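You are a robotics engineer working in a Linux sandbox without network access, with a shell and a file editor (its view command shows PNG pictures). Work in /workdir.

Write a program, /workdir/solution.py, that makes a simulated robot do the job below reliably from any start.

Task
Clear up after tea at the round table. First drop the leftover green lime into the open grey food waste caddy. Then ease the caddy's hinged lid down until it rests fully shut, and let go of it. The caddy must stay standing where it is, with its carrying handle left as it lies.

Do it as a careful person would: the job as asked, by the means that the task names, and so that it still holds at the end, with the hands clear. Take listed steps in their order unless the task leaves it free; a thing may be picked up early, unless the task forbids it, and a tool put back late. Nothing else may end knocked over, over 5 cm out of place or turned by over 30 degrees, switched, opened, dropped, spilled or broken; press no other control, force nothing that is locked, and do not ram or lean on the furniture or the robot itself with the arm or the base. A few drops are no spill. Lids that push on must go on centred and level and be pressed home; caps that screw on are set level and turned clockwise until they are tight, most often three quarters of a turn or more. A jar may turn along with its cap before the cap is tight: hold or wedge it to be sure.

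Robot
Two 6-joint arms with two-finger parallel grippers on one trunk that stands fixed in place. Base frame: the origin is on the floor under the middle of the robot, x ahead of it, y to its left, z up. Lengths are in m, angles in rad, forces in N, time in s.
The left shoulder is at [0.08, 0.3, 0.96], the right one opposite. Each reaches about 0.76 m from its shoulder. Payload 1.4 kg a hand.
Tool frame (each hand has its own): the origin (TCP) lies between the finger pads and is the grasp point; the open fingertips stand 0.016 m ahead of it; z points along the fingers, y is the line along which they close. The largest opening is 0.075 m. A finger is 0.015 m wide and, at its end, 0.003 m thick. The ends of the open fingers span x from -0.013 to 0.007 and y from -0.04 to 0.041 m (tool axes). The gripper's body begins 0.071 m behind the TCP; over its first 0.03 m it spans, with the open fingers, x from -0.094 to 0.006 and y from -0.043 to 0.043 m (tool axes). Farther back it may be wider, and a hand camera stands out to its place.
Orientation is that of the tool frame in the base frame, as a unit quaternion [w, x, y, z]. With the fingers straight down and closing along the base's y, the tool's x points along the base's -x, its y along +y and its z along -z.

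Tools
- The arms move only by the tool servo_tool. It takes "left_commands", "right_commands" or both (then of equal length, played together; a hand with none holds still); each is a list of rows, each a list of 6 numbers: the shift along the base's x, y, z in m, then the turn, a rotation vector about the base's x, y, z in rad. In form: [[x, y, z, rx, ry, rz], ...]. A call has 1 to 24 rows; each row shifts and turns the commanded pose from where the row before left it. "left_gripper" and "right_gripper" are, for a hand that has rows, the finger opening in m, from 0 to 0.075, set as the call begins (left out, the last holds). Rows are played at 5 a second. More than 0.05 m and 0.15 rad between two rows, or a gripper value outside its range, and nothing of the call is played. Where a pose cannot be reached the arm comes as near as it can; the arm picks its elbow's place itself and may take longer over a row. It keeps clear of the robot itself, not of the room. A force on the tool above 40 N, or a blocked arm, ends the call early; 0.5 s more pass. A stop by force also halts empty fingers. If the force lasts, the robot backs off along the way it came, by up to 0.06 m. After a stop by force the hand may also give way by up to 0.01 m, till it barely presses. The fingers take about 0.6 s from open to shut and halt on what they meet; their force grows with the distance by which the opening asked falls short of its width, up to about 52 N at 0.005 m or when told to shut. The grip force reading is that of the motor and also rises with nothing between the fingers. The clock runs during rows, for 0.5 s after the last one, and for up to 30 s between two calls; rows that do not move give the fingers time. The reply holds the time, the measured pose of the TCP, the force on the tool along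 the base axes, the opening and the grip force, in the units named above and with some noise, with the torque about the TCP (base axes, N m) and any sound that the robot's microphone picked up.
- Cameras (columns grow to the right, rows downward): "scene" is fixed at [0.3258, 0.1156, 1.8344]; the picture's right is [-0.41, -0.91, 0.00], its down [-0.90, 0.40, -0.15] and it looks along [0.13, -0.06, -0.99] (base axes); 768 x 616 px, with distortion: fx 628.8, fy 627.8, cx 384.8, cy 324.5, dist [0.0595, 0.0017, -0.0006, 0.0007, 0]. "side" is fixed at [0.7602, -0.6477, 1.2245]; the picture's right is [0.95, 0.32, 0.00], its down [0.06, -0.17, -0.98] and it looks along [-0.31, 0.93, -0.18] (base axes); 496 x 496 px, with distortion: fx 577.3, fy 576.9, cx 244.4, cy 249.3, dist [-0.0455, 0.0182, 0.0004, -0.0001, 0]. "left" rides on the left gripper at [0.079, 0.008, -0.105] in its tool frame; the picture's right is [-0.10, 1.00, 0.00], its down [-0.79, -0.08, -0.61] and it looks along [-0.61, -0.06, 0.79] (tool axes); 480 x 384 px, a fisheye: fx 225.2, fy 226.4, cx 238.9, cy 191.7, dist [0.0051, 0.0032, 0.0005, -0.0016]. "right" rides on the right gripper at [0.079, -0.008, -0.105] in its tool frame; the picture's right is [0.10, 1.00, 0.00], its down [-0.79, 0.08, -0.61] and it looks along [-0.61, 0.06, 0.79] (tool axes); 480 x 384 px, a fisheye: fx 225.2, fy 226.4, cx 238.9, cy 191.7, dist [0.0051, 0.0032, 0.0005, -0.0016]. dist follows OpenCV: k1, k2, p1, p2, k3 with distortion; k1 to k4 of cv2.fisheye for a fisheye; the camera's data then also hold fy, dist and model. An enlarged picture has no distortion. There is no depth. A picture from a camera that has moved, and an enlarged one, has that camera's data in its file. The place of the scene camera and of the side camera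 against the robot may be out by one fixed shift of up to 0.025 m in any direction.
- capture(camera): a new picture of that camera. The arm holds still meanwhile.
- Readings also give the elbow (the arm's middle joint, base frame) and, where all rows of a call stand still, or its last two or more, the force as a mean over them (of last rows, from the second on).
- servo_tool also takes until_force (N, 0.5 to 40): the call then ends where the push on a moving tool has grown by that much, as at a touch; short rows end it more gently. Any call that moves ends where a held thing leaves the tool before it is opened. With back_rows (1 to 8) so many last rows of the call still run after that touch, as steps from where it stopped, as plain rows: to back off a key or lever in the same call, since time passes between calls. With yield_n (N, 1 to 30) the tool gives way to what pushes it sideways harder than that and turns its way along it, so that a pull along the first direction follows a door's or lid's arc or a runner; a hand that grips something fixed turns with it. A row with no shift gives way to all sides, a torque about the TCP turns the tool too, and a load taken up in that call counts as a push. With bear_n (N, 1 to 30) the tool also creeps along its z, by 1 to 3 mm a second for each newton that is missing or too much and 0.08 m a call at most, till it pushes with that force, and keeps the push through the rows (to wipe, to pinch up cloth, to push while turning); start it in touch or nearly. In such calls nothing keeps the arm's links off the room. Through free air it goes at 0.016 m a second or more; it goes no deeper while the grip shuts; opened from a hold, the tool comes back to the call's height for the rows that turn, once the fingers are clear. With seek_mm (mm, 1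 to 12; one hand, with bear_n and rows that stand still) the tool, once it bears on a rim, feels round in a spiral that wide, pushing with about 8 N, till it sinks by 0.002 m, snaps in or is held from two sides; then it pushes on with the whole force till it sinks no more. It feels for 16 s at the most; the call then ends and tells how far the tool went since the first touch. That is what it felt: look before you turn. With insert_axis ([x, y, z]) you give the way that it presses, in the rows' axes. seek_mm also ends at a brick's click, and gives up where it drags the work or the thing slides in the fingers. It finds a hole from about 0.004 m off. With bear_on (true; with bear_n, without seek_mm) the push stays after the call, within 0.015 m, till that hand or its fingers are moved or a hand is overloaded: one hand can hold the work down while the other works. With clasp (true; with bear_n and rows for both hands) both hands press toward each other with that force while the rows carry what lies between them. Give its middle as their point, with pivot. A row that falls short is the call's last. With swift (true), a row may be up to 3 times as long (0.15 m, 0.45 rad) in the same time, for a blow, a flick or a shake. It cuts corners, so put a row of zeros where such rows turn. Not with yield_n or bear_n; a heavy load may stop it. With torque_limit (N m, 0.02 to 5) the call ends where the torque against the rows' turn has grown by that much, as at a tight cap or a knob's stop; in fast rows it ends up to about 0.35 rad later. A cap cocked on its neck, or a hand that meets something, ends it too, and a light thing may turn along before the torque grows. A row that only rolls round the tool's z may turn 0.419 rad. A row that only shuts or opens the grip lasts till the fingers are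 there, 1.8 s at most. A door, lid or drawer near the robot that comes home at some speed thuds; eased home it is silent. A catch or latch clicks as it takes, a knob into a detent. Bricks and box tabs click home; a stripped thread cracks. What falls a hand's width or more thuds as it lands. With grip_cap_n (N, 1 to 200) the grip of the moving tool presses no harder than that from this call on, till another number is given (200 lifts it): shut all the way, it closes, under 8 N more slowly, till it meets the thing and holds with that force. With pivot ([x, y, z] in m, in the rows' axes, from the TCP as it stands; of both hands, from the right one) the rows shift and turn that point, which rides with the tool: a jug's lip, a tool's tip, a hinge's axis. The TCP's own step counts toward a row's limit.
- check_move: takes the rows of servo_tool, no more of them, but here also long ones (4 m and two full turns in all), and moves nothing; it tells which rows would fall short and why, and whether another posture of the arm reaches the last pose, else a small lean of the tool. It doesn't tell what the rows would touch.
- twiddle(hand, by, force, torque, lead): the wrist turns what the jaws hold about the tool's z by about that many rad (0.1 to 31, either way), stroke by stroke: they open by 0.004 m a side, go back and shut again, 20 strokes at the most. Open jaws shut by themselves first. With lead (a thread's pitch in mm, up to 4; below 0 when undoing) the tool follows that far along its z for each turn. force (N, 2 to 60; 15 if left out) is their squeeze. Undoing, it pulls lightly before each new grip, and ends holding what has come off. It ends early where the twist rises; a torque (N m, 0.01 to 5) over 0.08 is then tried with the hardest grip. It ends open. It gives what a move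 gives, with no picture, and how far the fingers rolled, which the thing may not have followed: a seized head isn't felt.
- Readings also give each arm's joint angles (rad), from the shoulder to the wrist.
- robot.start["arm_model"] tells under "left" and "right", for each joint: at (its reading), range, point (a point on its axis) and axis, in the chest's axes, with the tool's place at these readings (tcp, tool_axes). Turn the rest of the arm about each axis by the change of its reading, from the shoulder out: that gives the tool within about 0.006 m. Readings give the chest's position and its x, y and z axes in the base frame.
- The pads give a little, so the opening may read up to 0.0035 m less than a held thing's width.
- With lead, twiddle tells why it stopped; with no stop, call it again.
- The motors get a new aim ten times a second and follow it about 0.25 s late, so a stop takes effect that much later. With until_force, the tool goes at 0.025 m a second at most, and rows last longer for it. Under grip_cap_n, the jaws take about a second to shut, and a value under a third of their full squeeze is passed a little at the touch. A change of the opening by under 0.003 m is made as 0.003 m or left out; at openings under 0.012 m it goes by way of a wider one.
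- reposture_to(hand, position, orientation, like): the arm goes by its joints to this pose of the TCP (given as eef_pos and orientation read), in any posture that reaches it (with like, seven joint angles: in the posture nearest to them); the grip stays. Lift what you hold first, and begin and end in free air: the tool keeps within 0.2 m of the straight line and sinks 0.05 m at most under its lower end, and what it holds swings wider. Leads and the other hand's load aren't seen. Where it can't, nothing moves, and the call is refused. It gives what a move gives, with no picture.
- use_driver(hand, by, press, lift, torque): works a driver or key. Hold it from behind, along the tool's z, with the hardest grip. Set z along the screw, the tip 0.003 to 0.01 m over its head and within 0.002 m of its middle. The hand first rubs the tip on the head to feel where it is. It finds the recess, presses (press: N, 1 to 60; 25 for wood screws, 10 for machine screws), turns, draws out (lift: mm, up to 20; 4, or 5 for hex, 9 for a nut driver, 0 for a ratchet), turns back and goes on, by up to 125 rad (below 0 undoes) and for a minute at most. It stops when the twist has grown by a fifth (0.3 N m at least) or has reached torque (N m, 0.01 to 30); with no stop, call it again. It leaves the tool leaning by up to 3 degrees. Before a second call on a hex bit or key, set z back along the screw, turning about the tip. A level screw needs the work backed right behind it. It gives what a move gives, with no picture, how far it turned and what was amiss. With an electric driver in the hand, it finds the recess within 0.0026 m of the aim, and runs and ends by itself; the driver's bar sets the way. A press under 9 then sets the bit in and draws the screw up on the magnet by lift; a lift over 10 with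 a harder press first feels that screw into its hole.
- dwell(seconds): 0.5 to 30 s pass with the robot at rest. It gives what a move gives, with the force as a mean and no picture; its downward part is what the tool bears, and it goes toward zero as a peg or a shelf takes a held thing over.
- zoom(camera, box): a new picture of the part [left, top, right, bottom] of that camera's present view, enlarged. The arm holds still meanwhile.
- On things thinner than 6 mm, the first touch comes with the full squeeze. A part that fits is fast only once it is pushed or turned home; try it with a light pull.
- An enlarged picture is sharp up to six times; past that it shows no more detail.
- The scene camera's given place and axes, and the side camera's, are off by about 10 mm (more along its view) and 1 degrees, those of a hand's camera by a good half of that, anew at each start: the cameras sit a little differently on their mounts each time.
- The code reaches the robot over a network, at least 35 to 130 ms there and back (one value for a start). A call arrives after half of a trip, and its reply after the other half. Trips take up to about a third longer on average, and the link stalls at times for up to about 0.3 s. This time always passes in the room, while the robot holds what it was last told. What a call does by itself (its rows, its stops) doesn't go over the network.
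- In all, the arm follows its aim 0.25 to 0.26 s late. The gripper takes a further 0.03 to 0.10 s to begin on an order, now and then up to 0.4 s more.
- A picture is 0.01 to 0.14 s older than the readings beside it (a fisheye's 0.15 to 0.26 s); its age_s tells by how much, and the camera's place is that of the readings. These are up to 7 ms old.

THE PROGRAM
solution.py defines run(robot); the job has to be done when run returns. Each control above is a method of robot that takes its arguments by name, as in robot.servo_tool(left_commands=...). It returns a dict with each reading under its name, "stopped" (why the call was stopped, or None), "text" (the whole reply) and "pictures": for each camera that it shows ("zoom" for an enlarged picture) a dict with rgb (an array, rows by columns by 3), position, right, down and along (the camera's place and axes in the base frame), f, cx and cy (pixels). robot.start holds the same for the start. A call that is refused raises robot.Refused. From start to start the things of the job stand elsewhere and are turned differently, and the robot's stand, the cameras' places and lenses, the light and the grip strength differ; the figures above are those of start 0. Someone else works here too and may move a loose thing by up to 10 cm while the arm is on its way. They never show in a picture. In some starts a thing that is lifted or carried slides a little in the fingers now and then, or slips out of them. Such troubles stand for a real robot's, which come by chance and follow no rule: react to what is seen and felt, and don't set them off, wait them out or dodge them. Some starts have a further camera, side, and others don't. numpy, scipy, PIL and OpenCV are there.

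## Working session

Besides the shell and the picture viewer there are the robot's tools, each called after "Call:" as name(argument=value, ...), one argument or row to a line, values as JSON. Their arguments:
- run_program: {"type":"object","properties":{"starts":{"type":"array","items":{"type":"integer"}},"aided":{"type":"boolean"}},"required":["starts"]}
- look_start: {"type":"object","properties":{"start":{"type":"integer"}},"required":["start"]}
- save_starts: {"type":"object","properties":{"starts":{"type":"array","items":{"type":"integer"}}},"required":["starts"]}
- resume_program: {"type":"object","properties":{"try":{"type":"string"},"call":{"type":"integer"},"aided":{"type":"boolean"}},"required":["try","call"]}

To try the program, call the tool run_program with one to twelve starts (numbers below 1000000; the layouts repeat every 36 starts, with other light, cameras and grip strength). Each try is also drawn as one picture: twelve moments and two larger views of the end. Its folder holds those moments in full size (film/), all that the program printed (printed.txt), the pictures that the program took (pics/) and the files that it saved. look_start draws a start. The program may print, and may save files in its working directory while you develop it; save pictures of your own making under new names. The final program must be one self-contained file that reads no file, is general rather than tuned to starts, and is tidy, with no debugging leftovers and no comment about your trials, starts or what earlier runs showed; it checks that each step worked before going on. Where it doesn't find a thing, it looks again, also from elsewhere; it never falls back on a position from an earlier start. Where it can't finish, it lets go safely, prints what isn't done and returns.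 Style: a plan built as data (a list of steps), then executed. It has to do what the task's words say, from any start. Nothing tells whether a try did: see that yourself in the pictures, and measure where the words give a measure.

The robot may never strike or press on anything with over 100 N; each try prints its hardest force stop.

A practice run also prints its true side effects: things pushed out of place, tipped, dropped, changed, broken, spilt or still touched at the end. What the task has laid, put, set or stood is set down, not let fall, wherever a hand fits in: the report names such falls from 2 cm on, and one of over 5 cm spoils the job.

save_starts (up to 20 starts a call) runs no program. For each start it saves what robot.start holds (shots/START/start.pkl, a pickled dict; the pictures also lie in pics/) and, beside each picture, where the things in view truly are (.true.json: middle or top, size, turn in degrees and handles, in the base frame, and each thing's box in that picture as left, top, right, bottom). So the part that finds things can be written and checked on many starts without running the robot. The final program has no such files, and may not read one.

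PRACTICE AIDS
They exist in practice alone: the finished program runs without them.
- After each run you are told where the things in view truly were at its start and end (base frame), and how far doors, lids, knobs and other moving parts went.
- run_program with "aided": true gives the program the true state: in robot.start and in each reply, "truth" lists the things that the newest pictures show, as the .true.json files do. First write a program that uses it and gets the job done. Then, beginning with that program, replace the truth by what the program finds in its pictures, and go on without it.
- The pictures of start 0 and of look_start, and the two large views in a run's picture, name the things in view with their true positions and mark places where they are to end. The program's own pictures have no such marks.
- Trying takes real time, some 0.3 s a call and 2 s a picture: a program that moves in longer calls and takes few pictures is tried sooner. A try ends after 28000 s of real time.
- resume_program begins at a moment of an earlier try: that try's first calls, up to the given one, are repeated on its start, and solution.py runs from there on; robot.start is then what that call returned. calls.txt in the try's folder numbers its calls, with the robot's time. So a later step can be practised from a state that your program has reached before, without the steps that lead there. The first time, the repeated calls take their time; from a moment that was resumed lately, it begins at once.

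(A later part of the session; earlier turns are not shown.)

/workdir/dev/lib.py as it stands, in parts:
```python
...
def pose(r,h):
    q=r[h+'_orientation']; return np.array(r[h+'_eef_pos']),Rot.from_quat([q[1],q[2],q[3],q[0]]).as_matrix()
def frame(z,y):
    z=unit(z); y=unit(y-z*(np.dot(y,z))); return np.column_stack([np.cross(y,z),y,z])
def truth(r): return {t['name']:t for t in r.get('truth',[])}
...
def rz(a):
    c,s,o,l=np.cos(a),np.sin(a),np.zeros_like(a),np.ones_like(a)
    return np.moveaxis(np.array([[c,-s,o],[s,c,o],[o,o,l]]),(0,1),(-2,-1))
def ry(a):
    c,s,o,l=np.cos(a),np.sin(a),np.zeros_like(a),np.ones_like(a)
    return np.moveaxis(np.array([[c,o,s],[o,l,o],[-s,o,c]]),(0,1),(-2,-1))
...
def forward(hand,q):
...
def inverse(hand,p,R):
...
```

Call:
run_program(
  starts=[29,9,28,35],
  aided=true,
)

```text
start 29: the program ran to its end; ended at 116 s after 46 calls; force stops 0; side effects: none; picture: runs/009_start29/film.png
truly, at the start (base frame, m): lime middle [0.408, 0.112, 0.744], turned 76.0 degrees; food waste caddy middle [0.544, -0.174, 0.819], turned -54.0 degrees; food waste caddy lid middle [0.65, -0.097, 1.004], turned to 108.0 degrees (shut 0.0, open 108.0); food waste caddy handle middle [0.62, -0.119, 0.878], turned to -94.0 degrees (shut -94.0, open 94.0); cornflower teacup middle [0.775, -0.256, 0.754], turned -59.0 degrees
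truly, at the end (base frame, m): lime middle [0.173, -0.113, 0.065], turned -110.0 degrees; food waste caddy middle [0.544, -0.174, 0.819], turned -54.0 degrees; food waste caddy lid middle [0.65, -0.097, 1.004], turned to 108.0 degrees (shut 0.0, open 108.0); food waste caddy handle middle [0.62, -0.119, 0.878], turned to -94.0 degrees (shut -94.0, open 94.0); cornflower teacup middle [0.775, -0.256, 0.754], turned -59.0 degrees
truly, parts that move: food waste caddy lid turns from 0 (shut) to 108 (open) degrees: 108 at the start, 108 to 108 on the way, 108 at the end; food waste caddy handle turns from -94 (shut) to 94 (open) degrees: -94 at the start, -94 to -94 on the way, -94 at the end
[0.5339 0.3415 0.9476] err [-0.8 -4.2 -9.3] [-0.3  1.5  0.3] F [5.1, -0.7, 0.8] op 0.0442 None lid 108.0 [0.544, -0.174, 0.819] {}
 P [0.578  0.2703 1.0738] err [-0.   0.  -8.7] [-0.3  1.7  0.3] F [4.3, 0.8, 1.4] op 0.0442 None lid 108.0 [0.544, -0.174, 0.819] {}
 P [0.6074 0.2015 1.0374] err [-1.9  1.  -4.1] [0.4 0.5 0.7] F [-10.9, -3.0, -4.2] op 0.0427 None lid 108.0 [0.544, -0.174, 0.819] {}
 P [0.5756 0.2541 1.0866] err [  0.9  -0.1 -11.8] [-0.6  2.4  0.2] F [5.6, 0.9, 0.1] op 0.0422 None lid 108.0 [0.544, -0.174, 0.819] {}
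 P [0.6328 0.1701 1.1479] err [-2.5 -2.6 -1.6] [0.9 0.5 0.3] F [8.4, 0.3, 4.5] op 0.0403 None lid 108.0 [0.544, -0.174, 0.819] {}
 P [0.5351 0.267  1.1014] err [ 0.8 -2.  -7.2] [-0.3  1.7  0.4] F [2.5, 0.6, -0.2] op 0.0403 None lid 108.0 [0.544, -0.174, 0.819] {}
 P [0.5851 0.2791 0.9323] err [-3.3 -2.1 -1.4] [ 0.3  0.6 -0.3] F [-7.4, 1.2, -0.4] op 0.0403 None lid 108.0 [0.544, -0.174, 0.819] {}
 P [0.4663 0.1698 0.9484] err [ 1.5 -0.1  1.2] [ 0.3 -0.3  0.7] F [-9.5, 0.2, -3.4] op 0.0403 None lid 108.0 [0.544, -0.174, 0.819] {}
 P [0.4337 0.1858 0.9722] err [ 0.7 -1.  -6.3] [ 1.2  1.2 -0.2] F [-0.2, -0.7, -2.8] op 0.0403 None lid 108.0 [0.544, -0.174, 0.819] {}
 P [0.5327 0.2577 1.0315] err [ 0.7 -0.  -4.7] [0.1 1.7 0.6] F [11.9, 0.9, 4.4] op 0.04 None lid 108.0 [0.544, -0.174, 0.819] {}
 P [0.4869 0.235  1.0188] err [ 3.   0.2 -0.4] [0.1 0.6 0.3] F [7.0, 0.6, 2.2] op 0.0397 None lid 108.0 [0.544, -0.174, 0.819] {}
 P [0.6391 0.2905 1.1098] err [-4.  -3.  -2.2] [-0.1  1.1  0.2] F [-10.6, 0.7, -5.2] op 0.0397 None lid 108.0 [0.544, -0.174, 0.819] {}
 P [0.614  0.1615 1.0392] err [-1.7  4.9  0.4] [0.4 0.1 0.1] F [-11.8, 4.8, -5.4] op 0.0397 None lid 108.0 [0.544, -0.174, 0.819] {}
 P [0.424  0.1423 1.0019] err [ 2.8 -0.4 -2.1] [1.1 0.4 0.5] F [6.5, 0.0, 0.9] op 0.0397 None lid 108.0 [0.544, -0.174, 0.819] {}
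 P [0.4582 0.2115 1.0902] err [-0.  -0.4 -0.4] [-0.2  0.4  0.7] F [-3.9, 0.9, -3.9] op 0.0397 None lid 108.0 [0.544, -0.174, 0.819] {}
 P [0.4746 0.2228 1.0373] err [-0.5 -3.3 -1.7] [-0.   1.  -0.4] F [7.3, -0.6, 3.3] op 0.0397 None lid 108.0 [0.544, -0.174, 0.819] {}
 P [0.4092 0.2033 1.0425] err [14.7 -0.7  0.7] [2.  0.7 4.6] F [-1.0, -0.3, -0.8] op 0.0 stopped in row 5 (left hand): the held thing left the tool; the commanded pose is now the measured one lid 108.0 [0.544, -0.174, 0.819] {'heard': 'thud, thud, thud, thud', 'stopped in row 5 (left hand)': 'the held thing left the tool; the commanded pose is now the measured one'}

start 9: the program ran to its end; ended at 136 s after 54 calls; force stops 0; side effects: bowl lime is still touched; picture: runs/009_start9/film.png
truly, at the start (base frame, m): lime middle [0.35, 0.108, 0.744], turned 87.0 degrees; food waste caddy middle [0.614, 0.066, 0.819], turned -80.0 degrees; food waste caddy lid middle [0.743, 0.089, 1.004], turned to 108.0 degrees (shut 0.0, open 108.0); food waste caddy handle middle [0.707, 0.082, 0.878], turned to -94.0 degrees (shut -94.0, open 94.0)
truly, at the end (base frame, m): lime middle [0.616, 0.323, 0.89], turned 136.0 degrees; food waste caddy middle [0.654, 0.056, 0.819], turned -88.0 degrees; food waste caddy lid middle [0.784, 0.061, 1.004], turned to 108.0 degrees (shut 0.0, open 108.0); food waste caddy handle middle [0.747, 0.059, 0.878], turned to -94.0 degrees (shut -94.0, open 94.0); marigold teacup middle [0.864, 0.24, 0.754], turned -43.0 degrees
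truly, parts that move: food waste caddy lid turns from 0 (shut) to 108 (open) degrees: 108 at the start, 108 to 108 on the way, 108 at the end; food waste caddy handle turns from -94 (shut) to 94 (open) degrees: -94 at the start, -94 to -94 on the way, -94 at the end
 0.4  3.9 -1.1] [ 1.4 -0.3  0.1] F [-6.2, 0.5, -1.6] op 0.0451 None lid 108.0 [0.646, 0.067, 0.819] {}
 P [0.4217 0.175  1.0926] err [ 1.1  1.  -8.2] [0.5 1.1 0.2] F [4.9, 1.4, 1.9] op 0.0451 None lid 108.0 [0.646, 0.067, 0.819] {}
 P [0.4621 0.166  1.1073] err [-0.4  2.  -3. ] [-0.1  0.3 -0.4] F [-0.9, 1.9, -1.8] op 0.0451 None lid 108.0 [0.646, 0.067, 0.819] {}
 P [0.5825 0.1457 0.9669] err [-4.4 -0.2 -6.5] [0.4 1.1 0.4] F [-3.7, 0.9, -1.4] op 0.0451 None lid 108.0 [0.646, 0.067, 0.819] {}
 P [0.4068 0.3464 1.0525] err [ 3.5 -3.3 -5.8] [-1.   0.3 -0.4] F [0.4, 0.4, -0.7] op 0.0451 None lid 108.0 [0.646, 0.067, 0.819] {}
 P [0.5846 0.232  1.032 ] err [-5.3  1.4 -8.4] [-0.1  1.4  0.3] F [-7.1, 0.2, -4.4] op 0.0451 None lid 108.0 [0.646, 0.067, 0.819] {}
 P [0.5695 0.2864 1.0785] err [-0.8  3.  -6. ] [ 0.2  0.8 -0.5] F [-4.2, 2.9, -0.9] op 0.0451 None lid 108.0 [0.646, 0.067, 0.819] {}
 P [0.5466 0.2003 0.9304] err [-3.2  0.3 -4.7] [0.1 0.9 0.4] F [-4.4, -0.2, 1.9] op 0.0451 None lid 108.0 [0.646, 0.067, 0.819] {}
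 P [0.3645 0.3118 0.9994] err [-3.3 -0.1 -6.3] [-0.5  0.5 -0.1] F [-3.5, 4.2, -3.2] op 0.0451 None lid 108.0 [0.646, 0.067, 0.819] {}
 P [0.6435 0.3612 1.0055] err [-4.3 -2.5 -5.6] [-0.3  0.8 -0.2] F [-9.5, -0.2, -3.4] op 0.0451 None lid 108.0 [0.646, 0.067, 0.819] {}
 P [0.5195 0.3699 0.9918] err [-1.9 -2.7 -2.5] [-0.6 -0.2 -0.9] F [-8.2, 1.0, -4.3] op 0.0451 None lid 108.0 [0.646, 0.067, 0.819] {}
 P [0.6079 0.357  0.8963] err [-1.4 -0.3 -1.3] [-0.4  0.4 -0. ] F [-0.4, -1.2, 2.1] op 0.0451 None lid 108.0 [0.646, 0.067, 0.819] {}
 P [0.4369 0.1487 1.0057] err [ 0.4  4.7 -9.1] [1.1 1.  0.2] F [5.4, 1.4, -0.3] op 0.0451 None lid 108.0 [0.646, 0.067, 0.819] {}
 P [0.6259 0.1933 0.9198] err [2.6 5.1 2.9] [ 0.4 -1.   0.9] F [-10.7, -0.2, -2.4] op 0.0451 None lid 108.0 [0.654, 0.056, 0.819] {}
 P [0.6281 0.2845 0.9487] err [ -1.9   1.7 -17.3] [-0.3  1.8  0.2] F [0.1, -0.3, -1.2] op 0.0449 None lid 108.0 [0.654, 0.056, 0.819] {}
 P [0.5894 0.1483 1.0047] err [ -1.6   4.3 -18.6] [0.1 1.7 0.6] F [0.9, 0.0, -2.0] op 0.0449 None lid 108.0 [0.654, 0.056, 0.819] {}
 P [0.5111 0.1942 0.9907] err [ 1.3  1.  -2.5] [-0.6  0.2 -0.6] F [-3.6, 3.4, 1.2] op 0.0451 None lid 108.0 [0.654, 0.056, 0.819] {}
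 P [0.6287 0.3202 0.9198] err [-1.2  0.  -3.2] [-0.3  0.3  0.2] F [-9.6, 0.7, -2.1] op 0.0451 None lid 108.0 [0.654, 0.056, 0.819] {}
 P [0.6136 0.3146 0.8971] err [-1.   2.7 -6.3] [-0.4  1.1 -1.1] F [2.4, -0.4, -1.2] op 0.0451 None lid 108.0 [0.654, 0.056, 0.819] {}

start 28: the program ran to its end; ended at 155 s after 55 calls; force stops 0; side effects: bowl lime is still touched; picture: runs/009_start28/film.png
truly, at the start (base frame, m): lime middle [0.334, 0.0, 0.744], turned 69.0 degrees; food waste caddy middle [0.569, -0.118, 0.819], turned 9.0 degrees; food waste caddy lid middle [0.55, 0.011, 1.004], turned to 108.0 degrees (shut 0.0, open 108.0); food waste caddy handle middle [0.556, -0.025, 0.878], turned to -94.0 degrees (shut -94.0, open 94.0); cornflower teacup middle [0.757, -0.237, 0.754], turned -59.0 degrees
truly, at the end (base frame, m): lime middle [0.623, -0.369, 1.032], turned -56.0 degrees; food waste caddy middle [0.58, -0.07, 0.819], turned 11.0 degrees; food waste caddy lid middle [0.555, 0.058, 1.004], turned to 108.0 degrees (shut 0.0, open 108.0); food waste caddy handle middle [0.562, 0.022, 0.878], turned to -94.0 degrees (shut -94.0, open 94.0); cornflower teacup middle [0.757, -0.237, 0.754], turned -59.0 degrees
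truly, parts that move: food waste caddy lid turns from 0 (shut) to 108 (open) degrees: 108 at the start, 108 to 108 on the way, 108 at the end; food waste caddy handle turns from -94 (shut) to 94 (open) degrees: -94 at the start, -94 to -94 on the way, -94 at the end
0.8, -2.0] op 0.0489 None lid 108.0 [0.58, -0.07, 0.819] {}
 P [ 0.3608 -0.2305  0.8909] err [-5.1 -1.9  0.1] [-1.2  0.3  0.1] F [1.4, -0.3, -1.2] op 0.0489 None lid 108.0 [0.58, -0.07, 0.819] {}
 P [ 0.6676 -0.3625  0.9271] err [-8.8 -2.4 -5. ] [ 0.1  1.8 -0.1] F [-9.3, -0.2, 2.1] op 0.0489 None lid 108.0 [0.58, -0.07, 0.819] {}
 P [ 0.5465 -0.3373  0.9071] err [-5.7  0.9  1.4] [-0.   0.7  0.6] F [-4.7, -0.4, -2.3] op 0.0489 None lid 108.0 [0.58, -0.07, 0.819] {}
 P [ 0.449  -0.2797  1.0973] err [-4.  -1.2 -9. ] [0.7 2.  0.4] F [-2.7, -2.4, -4.9] op 0.0489 None lid 108.0 [0.58, -0.07, 0.819] {}
 P [ 0.4554 -0.3644  0.9291] err [-6.  -1.9 -1.2] [ 0.7  0.1 -0.4] F [3.3, -0.3, -0.9] op 0.0489 None lid 108.0 [0.58, -0.07, 0.819] {}
 P [ 0.6452 -0.3466  1.0177] err [-7.1  0.1 -1.4] [0.1 1.3 0.4] F [1.1, 0.9, -0.4] op 0.0488 None lid 108.0 [0.58, -0.07, 0.819] {}
 P [ 0.498  -0.2479  1.0001] err [-5.5 -1.9 -5.7] [-0.5  1.7  0.1] F [6.5, -1.0, -0.6] op 0.0489 None lid 108.0 [0.58, -0.07, 0.819] {}
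 P [ 0.5804 -0.1542  0.9826] err [-8.7 -4.9 -4.6] [-0.6  1.7  0.7] F [-5.1, -2.7, 0.0] op 0.0489 None lid 108.0 [0.58, -0.07, 0.819] {}
 P [ 0.5685 -0.1859  1.0719] err [ -5.7  -0.5 -12.7] [-0.4  2.  -0.3] F [4.3, 3.8, -1.0] op 0.0488 None lid 108.0 [0.58, -0.07, 0.819] {}
 P [ 0.492  -0.2924  0.9244] err [-5.3 -2.6  0.8] [-0.6  0.2  0.3] F [5.1, -1.1, 0.8] op 0.0488 None lid 108.0 [0.58, -0.07, 0.819] {}
 P [ 0.6522 -0.2958  1.1171] err [-8.2 -4.3 -8.5] [ 0.4  2.3 -0.5] F [-2.9, 0.4, 0.1] op 0.0488 None lid 108.0 [0.58, -0.07, 0.819] {}
 P [ 0.59   -0.3434  1.0279] err [-7.5 -2.1 -0.3] [ 0.3  0.6 -0.5] F [-12.4, 2.6, -6.5] op 0.0488 None lid 108.0 [0.58, -0.07, 0.819] {}
 P [ 0.4754 -0.2664  0.937 ] err [-7.  -2.4 -6.1] [-0.   2.2  0.4] F [6.0, 0.3, 1.1] op 0.0488 None lid 108.0 [0.58, -0.07, 0.819] {}
 P [ 0.6641 -0.2915  0.9023] err [-7.3 -1.  -0.3] [-0.9  0.5  0.1] F [-11.2, 3.6, -0.2] op 0.0488 None lid 108.0 [0.58, -0.07, 0.819] {}
 P [ 0.5043 -0.3214  1.0572] err [-1.5 -1.2 -9.4] [ 1.1  1.  -0.5] F [8.5, 4.3, 1.4] op 0.0488 None lid 108.0 [0.58, -0.07, 0.819] {}
 P [ 0.5353 -0.2713  1.0766] err [-3.4 -3.2 -4. ] [-0.2  1.4  0.7] F [-0.2, -1.2, -2.8] op 0.0488 None lid 108.0 [0.58, -0.07, 0.819] {}
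 P [ 0.5478 -0.306   0.9943] err [-5.9 -0.1 -0.1] [ 0.2  0.5 -0.2] F [-8.7, -0.2, -4.4] op 0.0488 None lid 108.0 [0.58, -0.07, 0.819] {}
 P [ 0.6167 -0.3691  1.036 ] err [-5.8  1.8 -0.8] [0.2 0.8 1. ] F [-8.8, 0.9, -5.7] op 0.0488 None lid 108.0 [0.58, -0.07, 0.819] {}

start 35: the program ran to its end; ended at 132 s after 53 calls; force stops 0; side effects: bowl lime is still touched; picture: runs/009_start35/film.png
truly, at the start (base frame, m): lime middle [0.346, 0.11, 0.744], turned -107.0 degrees; food waste caddy middle [0.561, -0.018, 0.819], turned -118.0 degrees; food waste caddy lid middle [0.677, -0.079, 1.004], turned to 108.0 degrees (shut 0.0, open 108.0); food waste caddy handle middle [0.644, -0.062, 0.878], turned to -94.0 degrees (shut -94.0, open 94.0); marigold teacup middle [0.829, 0.275, 0.754], turned -43.0 degrees
truly, at the end (base frame, m): lime middle [0.464, 0.224, 1.12], turned -88.0 degrees; food waste caddy middle [0.588, -0.024, 0.819], turned -131.0 degrees; food waste caddy lid middle [0.686, -0.109, 1.004], turned to 108.0 degrees (shut 0.0, open 108.0); food waste caddy handle middle [0.658, -0.085, 0.878], turned to -94.0 degrees (shut -94.0, open 94.0)
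truly, parts that move: food waste caddy lid turns from 0 (shut) to 108 (open) degrees: 108 at the start, 108 to 108 on the way, 108 at the end; food waste caddy handle turns from -94 (shut) to 94 (open) degrees: -94 at the start, -94 to -94 on the way, -94 at the end
1] F [5.8, 0.1, 2.8] op 0.0466 None lid 108.0 [0.561, -0.018, 0.819] {}
 P [0.593  0.1571 1.1239] err [-6.3  2.5 -8.4] [0.6 1.6 0.1] F [-7.6, 2.1, -5.1] op 0.0466 None lid 108.0 [0.561, -0.018, 0.819] {}
 P [0.4786 0.1543 0.9761] err [-1.8  1.5 -0.6] [ 0.3  0.2 -0.6] F [-2.3, 2.1, -0.9] op 0.0466 None lid 108.0 [0.561, -0.018, 0.819] {}
 P [0.5049 0.2114 0.943 ] err [-3.7  1.5 -7.9] [ 0.9  1.4 -0.1] F [6.6, -2.7, -0.5] op 0.0466 None lid 108.0 [0.561, -0.018, 0.819] {}
 P [0.3905 0.2389 1.0227] err [-0.7 -0.1 -5.1] [ 0.1  1.3 -0.8] F [-3.4, 3.7, -5.4] op 0.0466 None lid 108.0 [0.561, -0.018, 0.819] {}
 P [0.4927 0.2595 1.1291] err [-4.1 -2.3 -3.8] [-0.2  1.3 -1.2] F [-7.3, 5.9, -7.1] op 0.0466 None lid 108.0 [0.561, -0.018, 0.819] {}
 P [0.585  0.2396 1.0171] err [-5.9  1.  -4.3] [ 1.   1.  -0.2] F [-9.4, -2.5, -3.7] op 0.0466 None lid 108.0 [0.561, -0.018, 0.819] {}
 P [0.6221 0.2267 1.0787] err [-1.3  2.2 -7.4] [0.2 1.4 0.9] F [3.7, 0.3, 0.6] op 0.0466 None lid 108.0 [0.561, -0.018, 0.819] {}
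 P [0.6605 0.2968 1.0101] err [-6.   3.6 -3.6] [-0.1  0.6 -0.3] F [-5.6, -0.7, -3.9] op 0.0466 None lid 108.0 [0.561, -0.018, 0.819] {}
 P [0.6196 0.2214 0.9968] err [  0.1   1.8 -13.9] [0.9 1.2 0.2] F [9.5, 2.1, -1.9] op 0.0466 None lid 108.0 [0.561, -0.018, 0.819] {}
 P [0.5538 0.2686 0.962 ] err [ -2.7   0.7 -10.5] [-0.1  1.9 -0.3] F [7.4, -1.9, -0.5] op 0.0466 None lid 108.0 [0.561, -0.018, 0.819] {}
 P [0.6783 0.2932 0.946 ] err [-6.1 -0.3 -4.7] [ 1.2  1.8 -0.2] F [-10.0, 0.0, 1.4] op 0.0466 None lid 108.0 [0.561, -0.018, 0.819] {}
 P [0.5496 0.3595 1.1265] err [  0.2  -0.8 -15. ] [-0.1  1.9 -0.3] F [-1.5, 0.0, -5.1] op 0.0466 None lid 108.0 [0.561, -0.018, 0.819] {}
 P [0.3842 0.1484 0.9718] err [1.8 3.9 2.9] [ 0.1 -0.8  0.4] F [-0.2, -0.1, 1.3] op 0.0466 None lid 108.0 [0.561, -0.018, 0.819] {}
 P [0.6385 0.1975 0.9215] err [ 0.6 -0.5 20.1] [-1.7 -3.2 -0.1] F [-8.2, 4.3, 5.7] op 0.0466 None lid 108.0 [0.589, -0.024, 0.819] {}
 P [0.5404 0.3573 0.9076] err [-3.4 -0.3  0.5] [-0.   0.  -0.1] F [-11.8, -0.6, -3.7] op 0.0466 None lid 108.0 [0.588, -0.024, 0.819] {}
 P [0.5227 0.3014 1.0419] err [-2.7 -0.2 -4.9] [-0.6  0.8 -0.6] F [-8.1, 4.6, -4.0] op 0.0466 None lid 108.0 [0.588, -0.024, 0.819] {}
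 P [0.4859 0.3045 0.9092] err [-2.5  0.8 -7.5] [ 0.5  1.  -0.6] F [8.2, 1.5, -0.8] op 0.0466 None lid 108.0 [0.588, -0.024, 0.819] {}
 P [0.4578 0.2216 1.13  ] err [ -3.9   0.9 -12.9] [ 0.5  2.4 -0.6] F [0.0, 1.6, -4.9] op 0.0466 None lid 108.0 [0.588, -0.024, 0.819] {}
```

```bash
cd /workdir; cat > dev/fitsag.py <<'E'
import sys; sys.path.insert(0,'dev')
from lib import *
from scipy.optimize import least_squares
def torques(h,q):
    P,R,J=forward(h,q); sh,el,wr,kn=np.moveaxis(J,-2,0)
    R1=rz(q[...,0]); R4=R1@ry(q[...,1]+q[...,2]+q[...,3]); ay=R1[...,1]
    pts=[(sh+el)/2,(el+wr)/2,(wr+kn)/2,kn+0.07*R[...,2]]; m=[1.3,1.0,0.8,0.9]
    g=np.array([0,0,-9.81])
    def T(o,ax,i): return sum((np.cross(p-o,mm*g)*ax).sum(-1) for p,mm in zip(pts[i:],m[i:]))
    return np.stack([0*q[...,0],T(sh,ay,0),T(el,ay,1),T(wr,ay,2),T(kn,R4[...,0],3),0*q[...,0]],-1)
if __name__=='__main__':
  for s in (29,9,28,35):
    h,log,pics=pickle.load(open(f'runs/009_start{s}/log.pkl','rb'))
    log=[l for l in log if 'lime' in truth(l[1])]
    if s==29: log=log[:14]
    PR=[pose(r,h) for c,r in log]; P=np.array([a for a,b in PR]); R=np.array([b for a,b in PR])
    q=inverse(h,P,R)[0]; L=np.array([truth(r)['lime']['centre'] for c,r in log])
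    tau=torques(h,q)
    print(s,h,len(log),'world diff mean',(L-P).mean(0)*1000,'std',(L-P).std(0)*1000)
    def model(x,kind):
        dq=np.r_[x[3:9]]+0*q
        if kind>=1: dq=dq+tau*np.r_[0,x[9:13],0]
        if kind>=2: dq=dq+np.tanh(tau/0.1)*np.r_[0,0,0,0,x[13],0]
        p,r,_=forward(h,q+dq); return p+r@x[:3]
    for kind in (0,1,2):
        f=lambda x: np.r_[((model(x,kind)-L)*1000).ravel(),x[3:9]/0.03,x[9:]/0.03,x[:3]/0.02]
        o=least_squares(f,np.zeros(14)); res=(model(o.x,kind)-L)*1000
        print('  ',kind,'off',(o.x[:3]*1000).round(1),'dq',np.degrees(o.x[3:9]).round(2),'k deg/Nm',np.degrees(o.x[9:]).round(2),'rms',res.std(0).round(2))
    print('   tau range',tau.min(0),tau.max(0))
E
timeout 300 python3 dev/fitsag.py
```

```text
29 left 14 world diff mean [  2.7857   0.4429 -11.9857] std [4.4296 4.4828 3.6901]
   0 off [2.9 1.  5.2] dq [-0.23  1.85 -1.94  2.63 -0.77  0.01] k deg/Nm [0. 0. 0. 0. 0.] rms [2.11 2.33 2.01]
   1 off [3.  0.9 5.1] dq [-0.22  2.82 -2.7   2.04 -0.73  0.01] k deg/Nm [-0.09  0.08  0.97 -1.55  0.  ] rms [1.88 2.33 1.16]
   2 off [3.  0.9 5. ] dq [-0.23  2.84 -2.7   2.05 -0.73  0.01] k deg/Nm [-0.09  0.08  0.95 -1.29 -0.09] rms [1.87 2.34 1.15]
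   tau range [-0.      6.4981  5.4632  0.4099 -0.4075 -0.    ] [-0.     13.1064  6.4946  1.5078  0.2825 -0.    ]
9 left 40 world diff mean [ 4.16  0.28 -8.38] std [3.0846 5.1176 2.3722]
   0 off [ 2.4 -1.2  8.8] dq [-0.15  0.51 -0.49  0.93 -0.58 -0.01] k deg/Nm [0. 0. 0. 0. 0.] rms [1.   1.72 1.15]
   1 off [ 2.3 -1.   9.6] dq [-0.16  0.3  -1.47  0.7  -0.6  -0.01] k deg/Nm [0.   0.17 0.42 1.18 0.  ] rms [0.95 1.67 0.93]
   2 off [ 2.4 -1.   9.8] dq [-0.15  0.16 -1.24  0.5  -0.58 -0.01] k deg/Nm [ 0.    0.15  0.55 -0.18  0.51] rms [0.89 1.63 0.95]
   tau range [-0.      5.7713  4.8337  0.1238 -0.4273 -0.    ] [-0.     13.7024  6.7009  1.5344  0.513  -0.    ]
28 right 40 world diff mean [ 1.89    0.9725 -3.325 ] std [2.5756 4.2756 3.5428]
   0 off [0.3 2.9 7. ] dq [ 0.5  -0.65  0.96 -0.7   1.75  0.02] k deg/Nm [0. 0. 0. 0. 0.] rms [0.53 1.29 0.72]
   1 off [0.4 2.9 7.8] dq [ 0.49 -1.33  1.06 -1.01  1.7   0.02] k deg/Nm [0.05 0.02 0.27 0.53 0.  ] rms [0.41 1.29 0.49]
   2 off [0.5 2.9 7.9] dq [ 0.49 -1.38  1.1  -1.06  1.71  0.02] k deg/Nm [0.05 0.02 0.31 0.18 0.14] rms [0.41 1.28 0.5 ]
   tau range [-0.      6.0014  4.6928 -0.2077 -0.4534 -0.    ] [-0.     12.8059  6.9295  1.5252  0.5116 -0.    ]
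35 left 40 world diff mean [ 5.1625  1.36   -7.725 ] std [2.8237 3.0377 2.5351]
   0 off [-1.7 -0.4  7.6] dq [ 0.72  0.7  -0.65  1.09  1.53 -0.  ] k deg/Nm [0. 0. 0. 0. 0.] rms [0.96 1.63 1.19]
   1 off [-1.9 -0.3  8.2] dq [ 0.69  1.03 -1.6   0.87  1.44 -0.  ] k deg/Nm [-0.04  0.15  0.5   0.54  0.  ] rms [0.81 1.67 0.58]
   2 off [-1.9 -0.3  8.3] dq [ 0.69  0.96 -1.52  0.81  1.44 -0.  ] k deg/Nm [-0.04  0.14  0.54  0.04  0.18] rms [0.79 1.68 0.58]
   tau range [-0.      6.1883  4.0487 -0.1566 -0.4912 -0.    ] [-0.     13.0038  6.9236  1.4835  0.4693 -0.    ]
```

```bash
cd /workdir; mkdir -p src; cat > src/10_head.py <<'E'
"""Drop the lime into the food waste caddy, ease its lid down and press it shut.

One estimate holds the caddy's pose together with the errors of the cameras and of the arms'
joint readings. Each picture refines it by matching the known outlines of the caddy and of the
fingers. Moves are planned on a model of the arms that is kept clear of the things on the table.
"""
import itertools

import cv2
import numpy as np
from scipy.spatial.transform import Rotation

UP = np.array([0.0, 0.0, 1.0])
DEG = np.pi / 180
HANDS = {"left": 1.0, "right": -1.0}

# The things of the job. The caddy's frame: origin on the table under its middle, y to the hinge.
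TABLE_Z = 0.725
LIME_RADIUS = 0.025
RIM_HALF, RIM_CORNER, RIM_Z, RIM_WIDTH, RIM_DEPTH = np.array([0.108, 0.095]), 0.04, 0.188, 0.009, 0.009
WALL_TOP, WALL_FOOT = 0.005, 0.022
LID_THICK, LID_OPEN, LID_ON_CATCH = 0.012, 108 * DEG, 2.5 * DEG
HINGE = np.array([0.0, 0.095, 0.189])


class Failed(Exception):
    """A step could not be done."""


# ---------------------------------------------------------------- geometry

def unit(v):
    return v / np.maximum(np.linalg.norm(v, axis=-1, keepdims=True), 1e-12)


def turn(vector):
    return Rotation.from_rotvec(vector).as_matrix()


def turn_between(start, end):
    return Rotation.from_matrix(end @ start.T).as_rotvec()


def about(axis, angle):
    """Rotations about axis 0, 1 or 2, for any array of angles."""
    angle = np.asarray(angle, float)
    i, j = (axis + 1) % 3, (axis + 2) % 3
    matrix = np.zeros(angle.shape + (3, 3))
    matrix[..., axis, axis] = 1.0
    matrix[..., i, i] = matrix[..., j, j] = np.cos(angle)
    matrix[..., j, i] = np.sin(angle)
    matrix[..., i, j] = -np.sin(angle)
    return matrix


def rim_ring(inset, z, per_corner=6, per_side=0):
    """Points round the caddy's rounded rectangle, set in from the rim's outer edge."""
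    points = []
    for quarter, signs in enumerate([(1, 1), (-1, 1), (-1, -1), (1, -1)]):
        angles = (quarter + np.linspace(0, 1, per_corner)) * np.pi / 2
        points.append((RIM_HALF - RIM_CORNER) * signs
                      + (RIM_CORNER - inset) * np.column_stack([np.cos(angles), np.sin(angles)]))
    ring = np.vstack(points)
    return np.column_stack([ring, np.full(len(ring), z)])


def swing(points, angle):
    """Points of the shut lid, in the caddy's frame, with the lid opened by the angle."""
    return (points - HINGE) @ about(0, angle) + HINGE


def beyond_rim(points):
    """Horizontal distance outside the rim's outer edge, in the caddy's frame."""
    d = np.abs(points[..., :2]) - (RIM_HALF - RIM_CORNER)
    return np.linalg.norm(np.maximum(d, 0), axis=-1) + np.minimum(d.max(-1), 0) - RIM_CORNER


def slab_distance(sideways, z, low, high):
    upright = np.maximum(low - z, z - high)
    return (np.hypot(np.maximum(sideways, 0), np.maximum(upright, 0))
            + np.minimum(np.maximum(sideways, upright), 0))


def body_distance(points):
    sideways, z = beyond_rim(points), points[..., 2]
    inset = np.interp(z, [0, RIM_Z], [WALL_FOOT, WALL_TOP])
    return np.minimum(slab_distance(sideways + inset, z, 0, RIM_Z),
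                      slab_distance(sideways, z, RIM_Z - RIM_DEPTH, RIM_Z))


def lid_distance(points, angle):
    shut = swing(points, -angle)
    return slab_distance(beyond_rim(shut), shut[..., 2], HINGE[2], HINGE[2] + LID_THICK)


E
cat > dev/ov.py <<'E'
import sys,json,pickle,glob; sys.path.insert(0,'src')
import numpy as np,cv2
exec(open('src/10_head.py').read())
def true_things(s):
    T={}
    for f in glob.glob(f'shots/{s}/pics/*.true.json'):
        for t in json.load(open(f))['things']: T[t['name']]=t
    return T
from scipy.optimize import least_squares
out=[]
for s,i in [(4,1),(4,3),(0,1),(0,3)]:
    p=pickle.load(open(f'runs/003_start{s}/zooms.pkl','rb'))[i]; T=true_things(s); c=T['food waste caddy']
    R=about(2,c['yaw']*DEG); o=np.array(c['centre'][:2]+[TABLE_Z])
    im=cv2.resize(p['rgb'][...,::-1],None,fx=1.5,fy=1.5,interpolation=cv2.INTER_CUBIC)
    for ring in [rim_ring(0,RIM_Z),rim_ring(RIM_WIDTH,RIM_Z),rim_ring(0,RIM_Z-RIM_DEPTH),rim_ring(WALL_FOOT,0),swing(rim_ring(0,HINGE[2]),LID_OPEN)]:
        d=ring@R.T+o-p['position']; z=d@p['along']
        u=np.column_stack([p['cx']+p['f']*(d@p['right'])/z,p['cy']+p['f']*(d@p['down'])/z])*1.5
        cv2.polylines(im,[np.int32(u*8)],True,(0,255,0),1,cv2.LINE_AA,3)
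    out.append(im)
cv2.imwrite('dev/a.png',np.hstack([out[0][:744],out[1][:744,100:900],out[2][:744]]))
E
timeout 100 python3 dev/ov.py
```

```text
(no output)
```

View /workdir/dev/a.png

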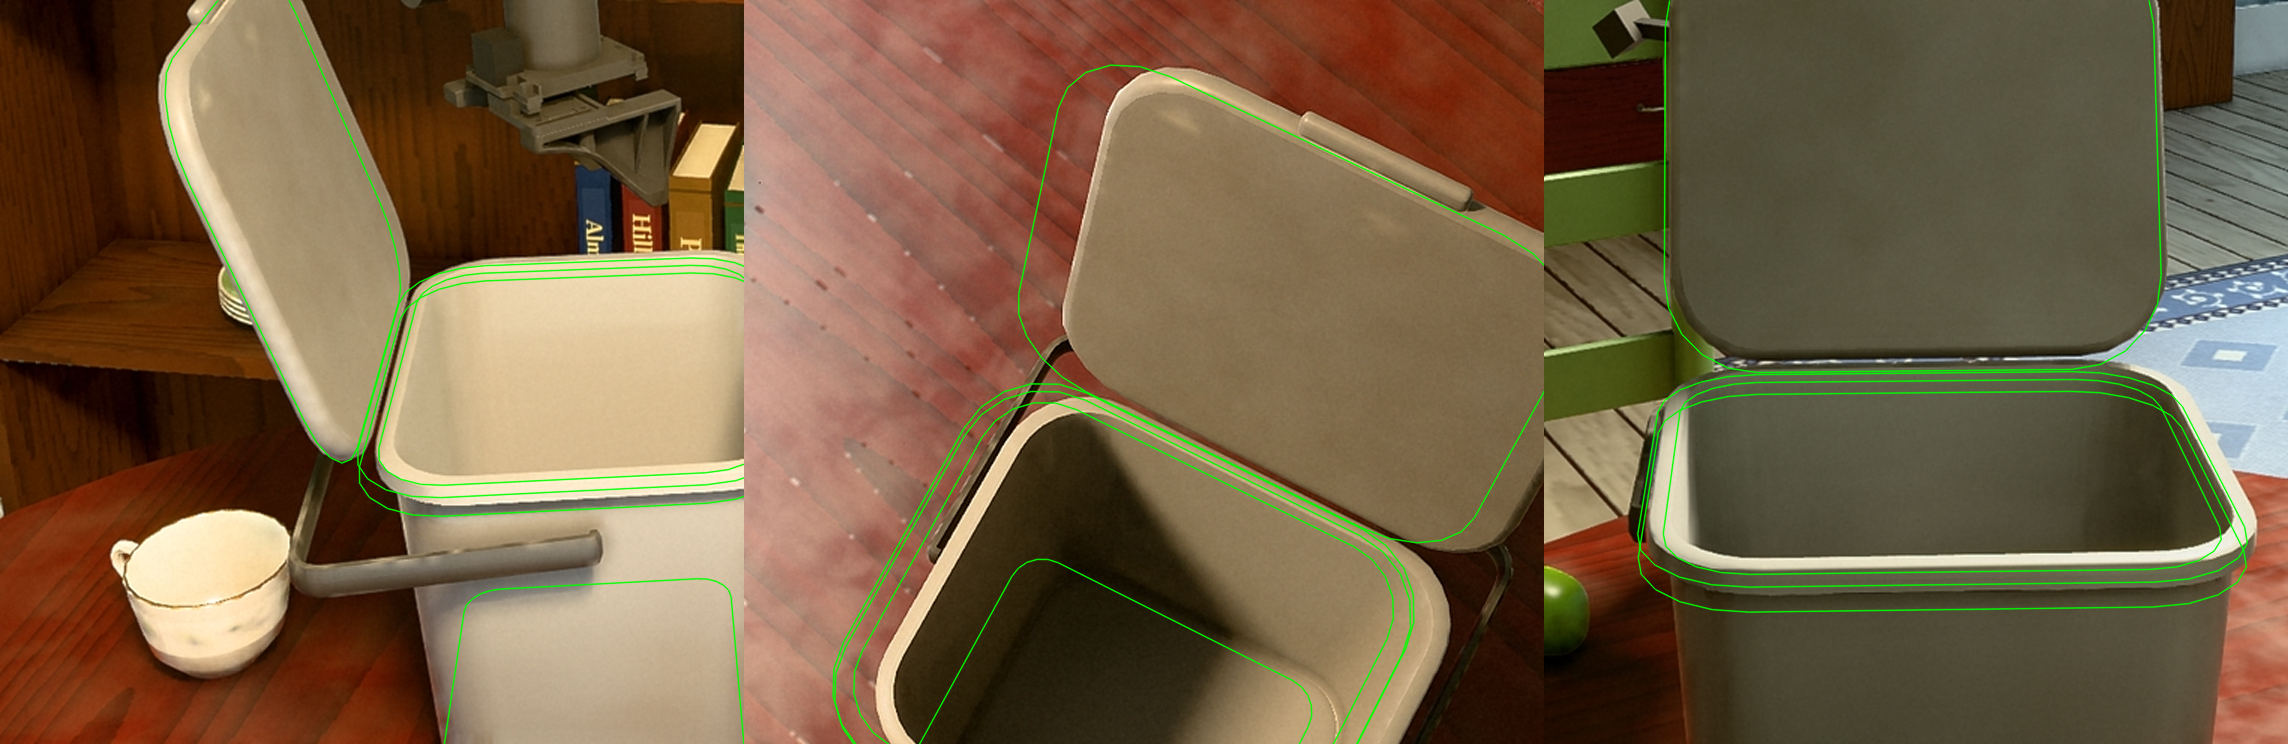

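```bash
cd /workdir; cat > dev/ov2.py <<'E'
import sys,json,pickle,glob; sys.path.insert(0,'dev')
from lib import *
import cv2
def proj(p,X):
    d=X-p['position']; c=np.stack([d@p['right'],d@p['down'],d@p['along']],-1)
    r=np.hypot(c[:,0],c[:,1]); th=np.arctan2(r,c[:,2]); k=p['dist']
    s=th*(1+k[0]*th**2+k[1]*th**4+k[2]*th**6+k[3]*th**8)/r
    return np.column_stack([p['cx']+p['f']*c[:,0]*s,p['cy']+p['fy']*c[:,1]*s])
out=[]
for h,s in (('left',4),('right',16)):
    d=pickle.load(open(f'shots/{s}/start.pkl','rb')); p=d['pictures'][h]; P,R=pose(d,h)
    print(h,(p['position']-P)@R,p['right']@R,p['down']@R,p['along']@R)
    im=np.mean([pickle.load(open(f'shots/{k}/start.pkl','rb'))['pictures'][h]['rgb'] for k in [s]],0)[...,::-1]
    im=(255*(im/255)**0.55).astype('u1')
    im=cv2.resize(im,None,fx=3,fy=3,interpolation=cv2.INTER_CUBIC)
    for sg in (1,-1):
        g=0.0375
        for line in ([[0.007,g,0.012],[0.007,g,-0.06]],[[0.007,g+0.003,0.012],[0.007,g+0.018,-0.06]],[[0.003,g,0.016],[-0.005,g,0.014],[-0.013,g,0],[-0.025,g,-0.018],[-0.04,g,-0.033],[-0.06,g,-0.045],[-0.094,g,-0.055]]):
            X=np.array(line)*[1,sg,1]; X=np.vstack([np.linspace(a,b,6) for a,b in zip(X,X[1:])])
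            u=(proj(p,X@R.T+P)+0.5)*3-0.5
            cv2.polylines(im,[np.int32(u*8)],False,(0,255,0),1,cv2.LINE_AA,3)
    out.append(im[420:1152,180:1330])
cv2.imwrite('dev/a.png',np.hstack(out))
E
timeout 100 python3 dev/ov2.py
```

```text
left [ 0.0777  0.0077 -0.105 ] [-0.0959  0.9954  0.0006] [-0.7879 -0.0756 -0.6113] [-0.6084 -0.0591  0.7914]
right [ 0.0796 -0.0076 -0.1053] [ 0.0986  0.9951 -0.002 ] [-0.788   0.0769 -0.6109] [-0.6077  0.0618  0.7917]
```

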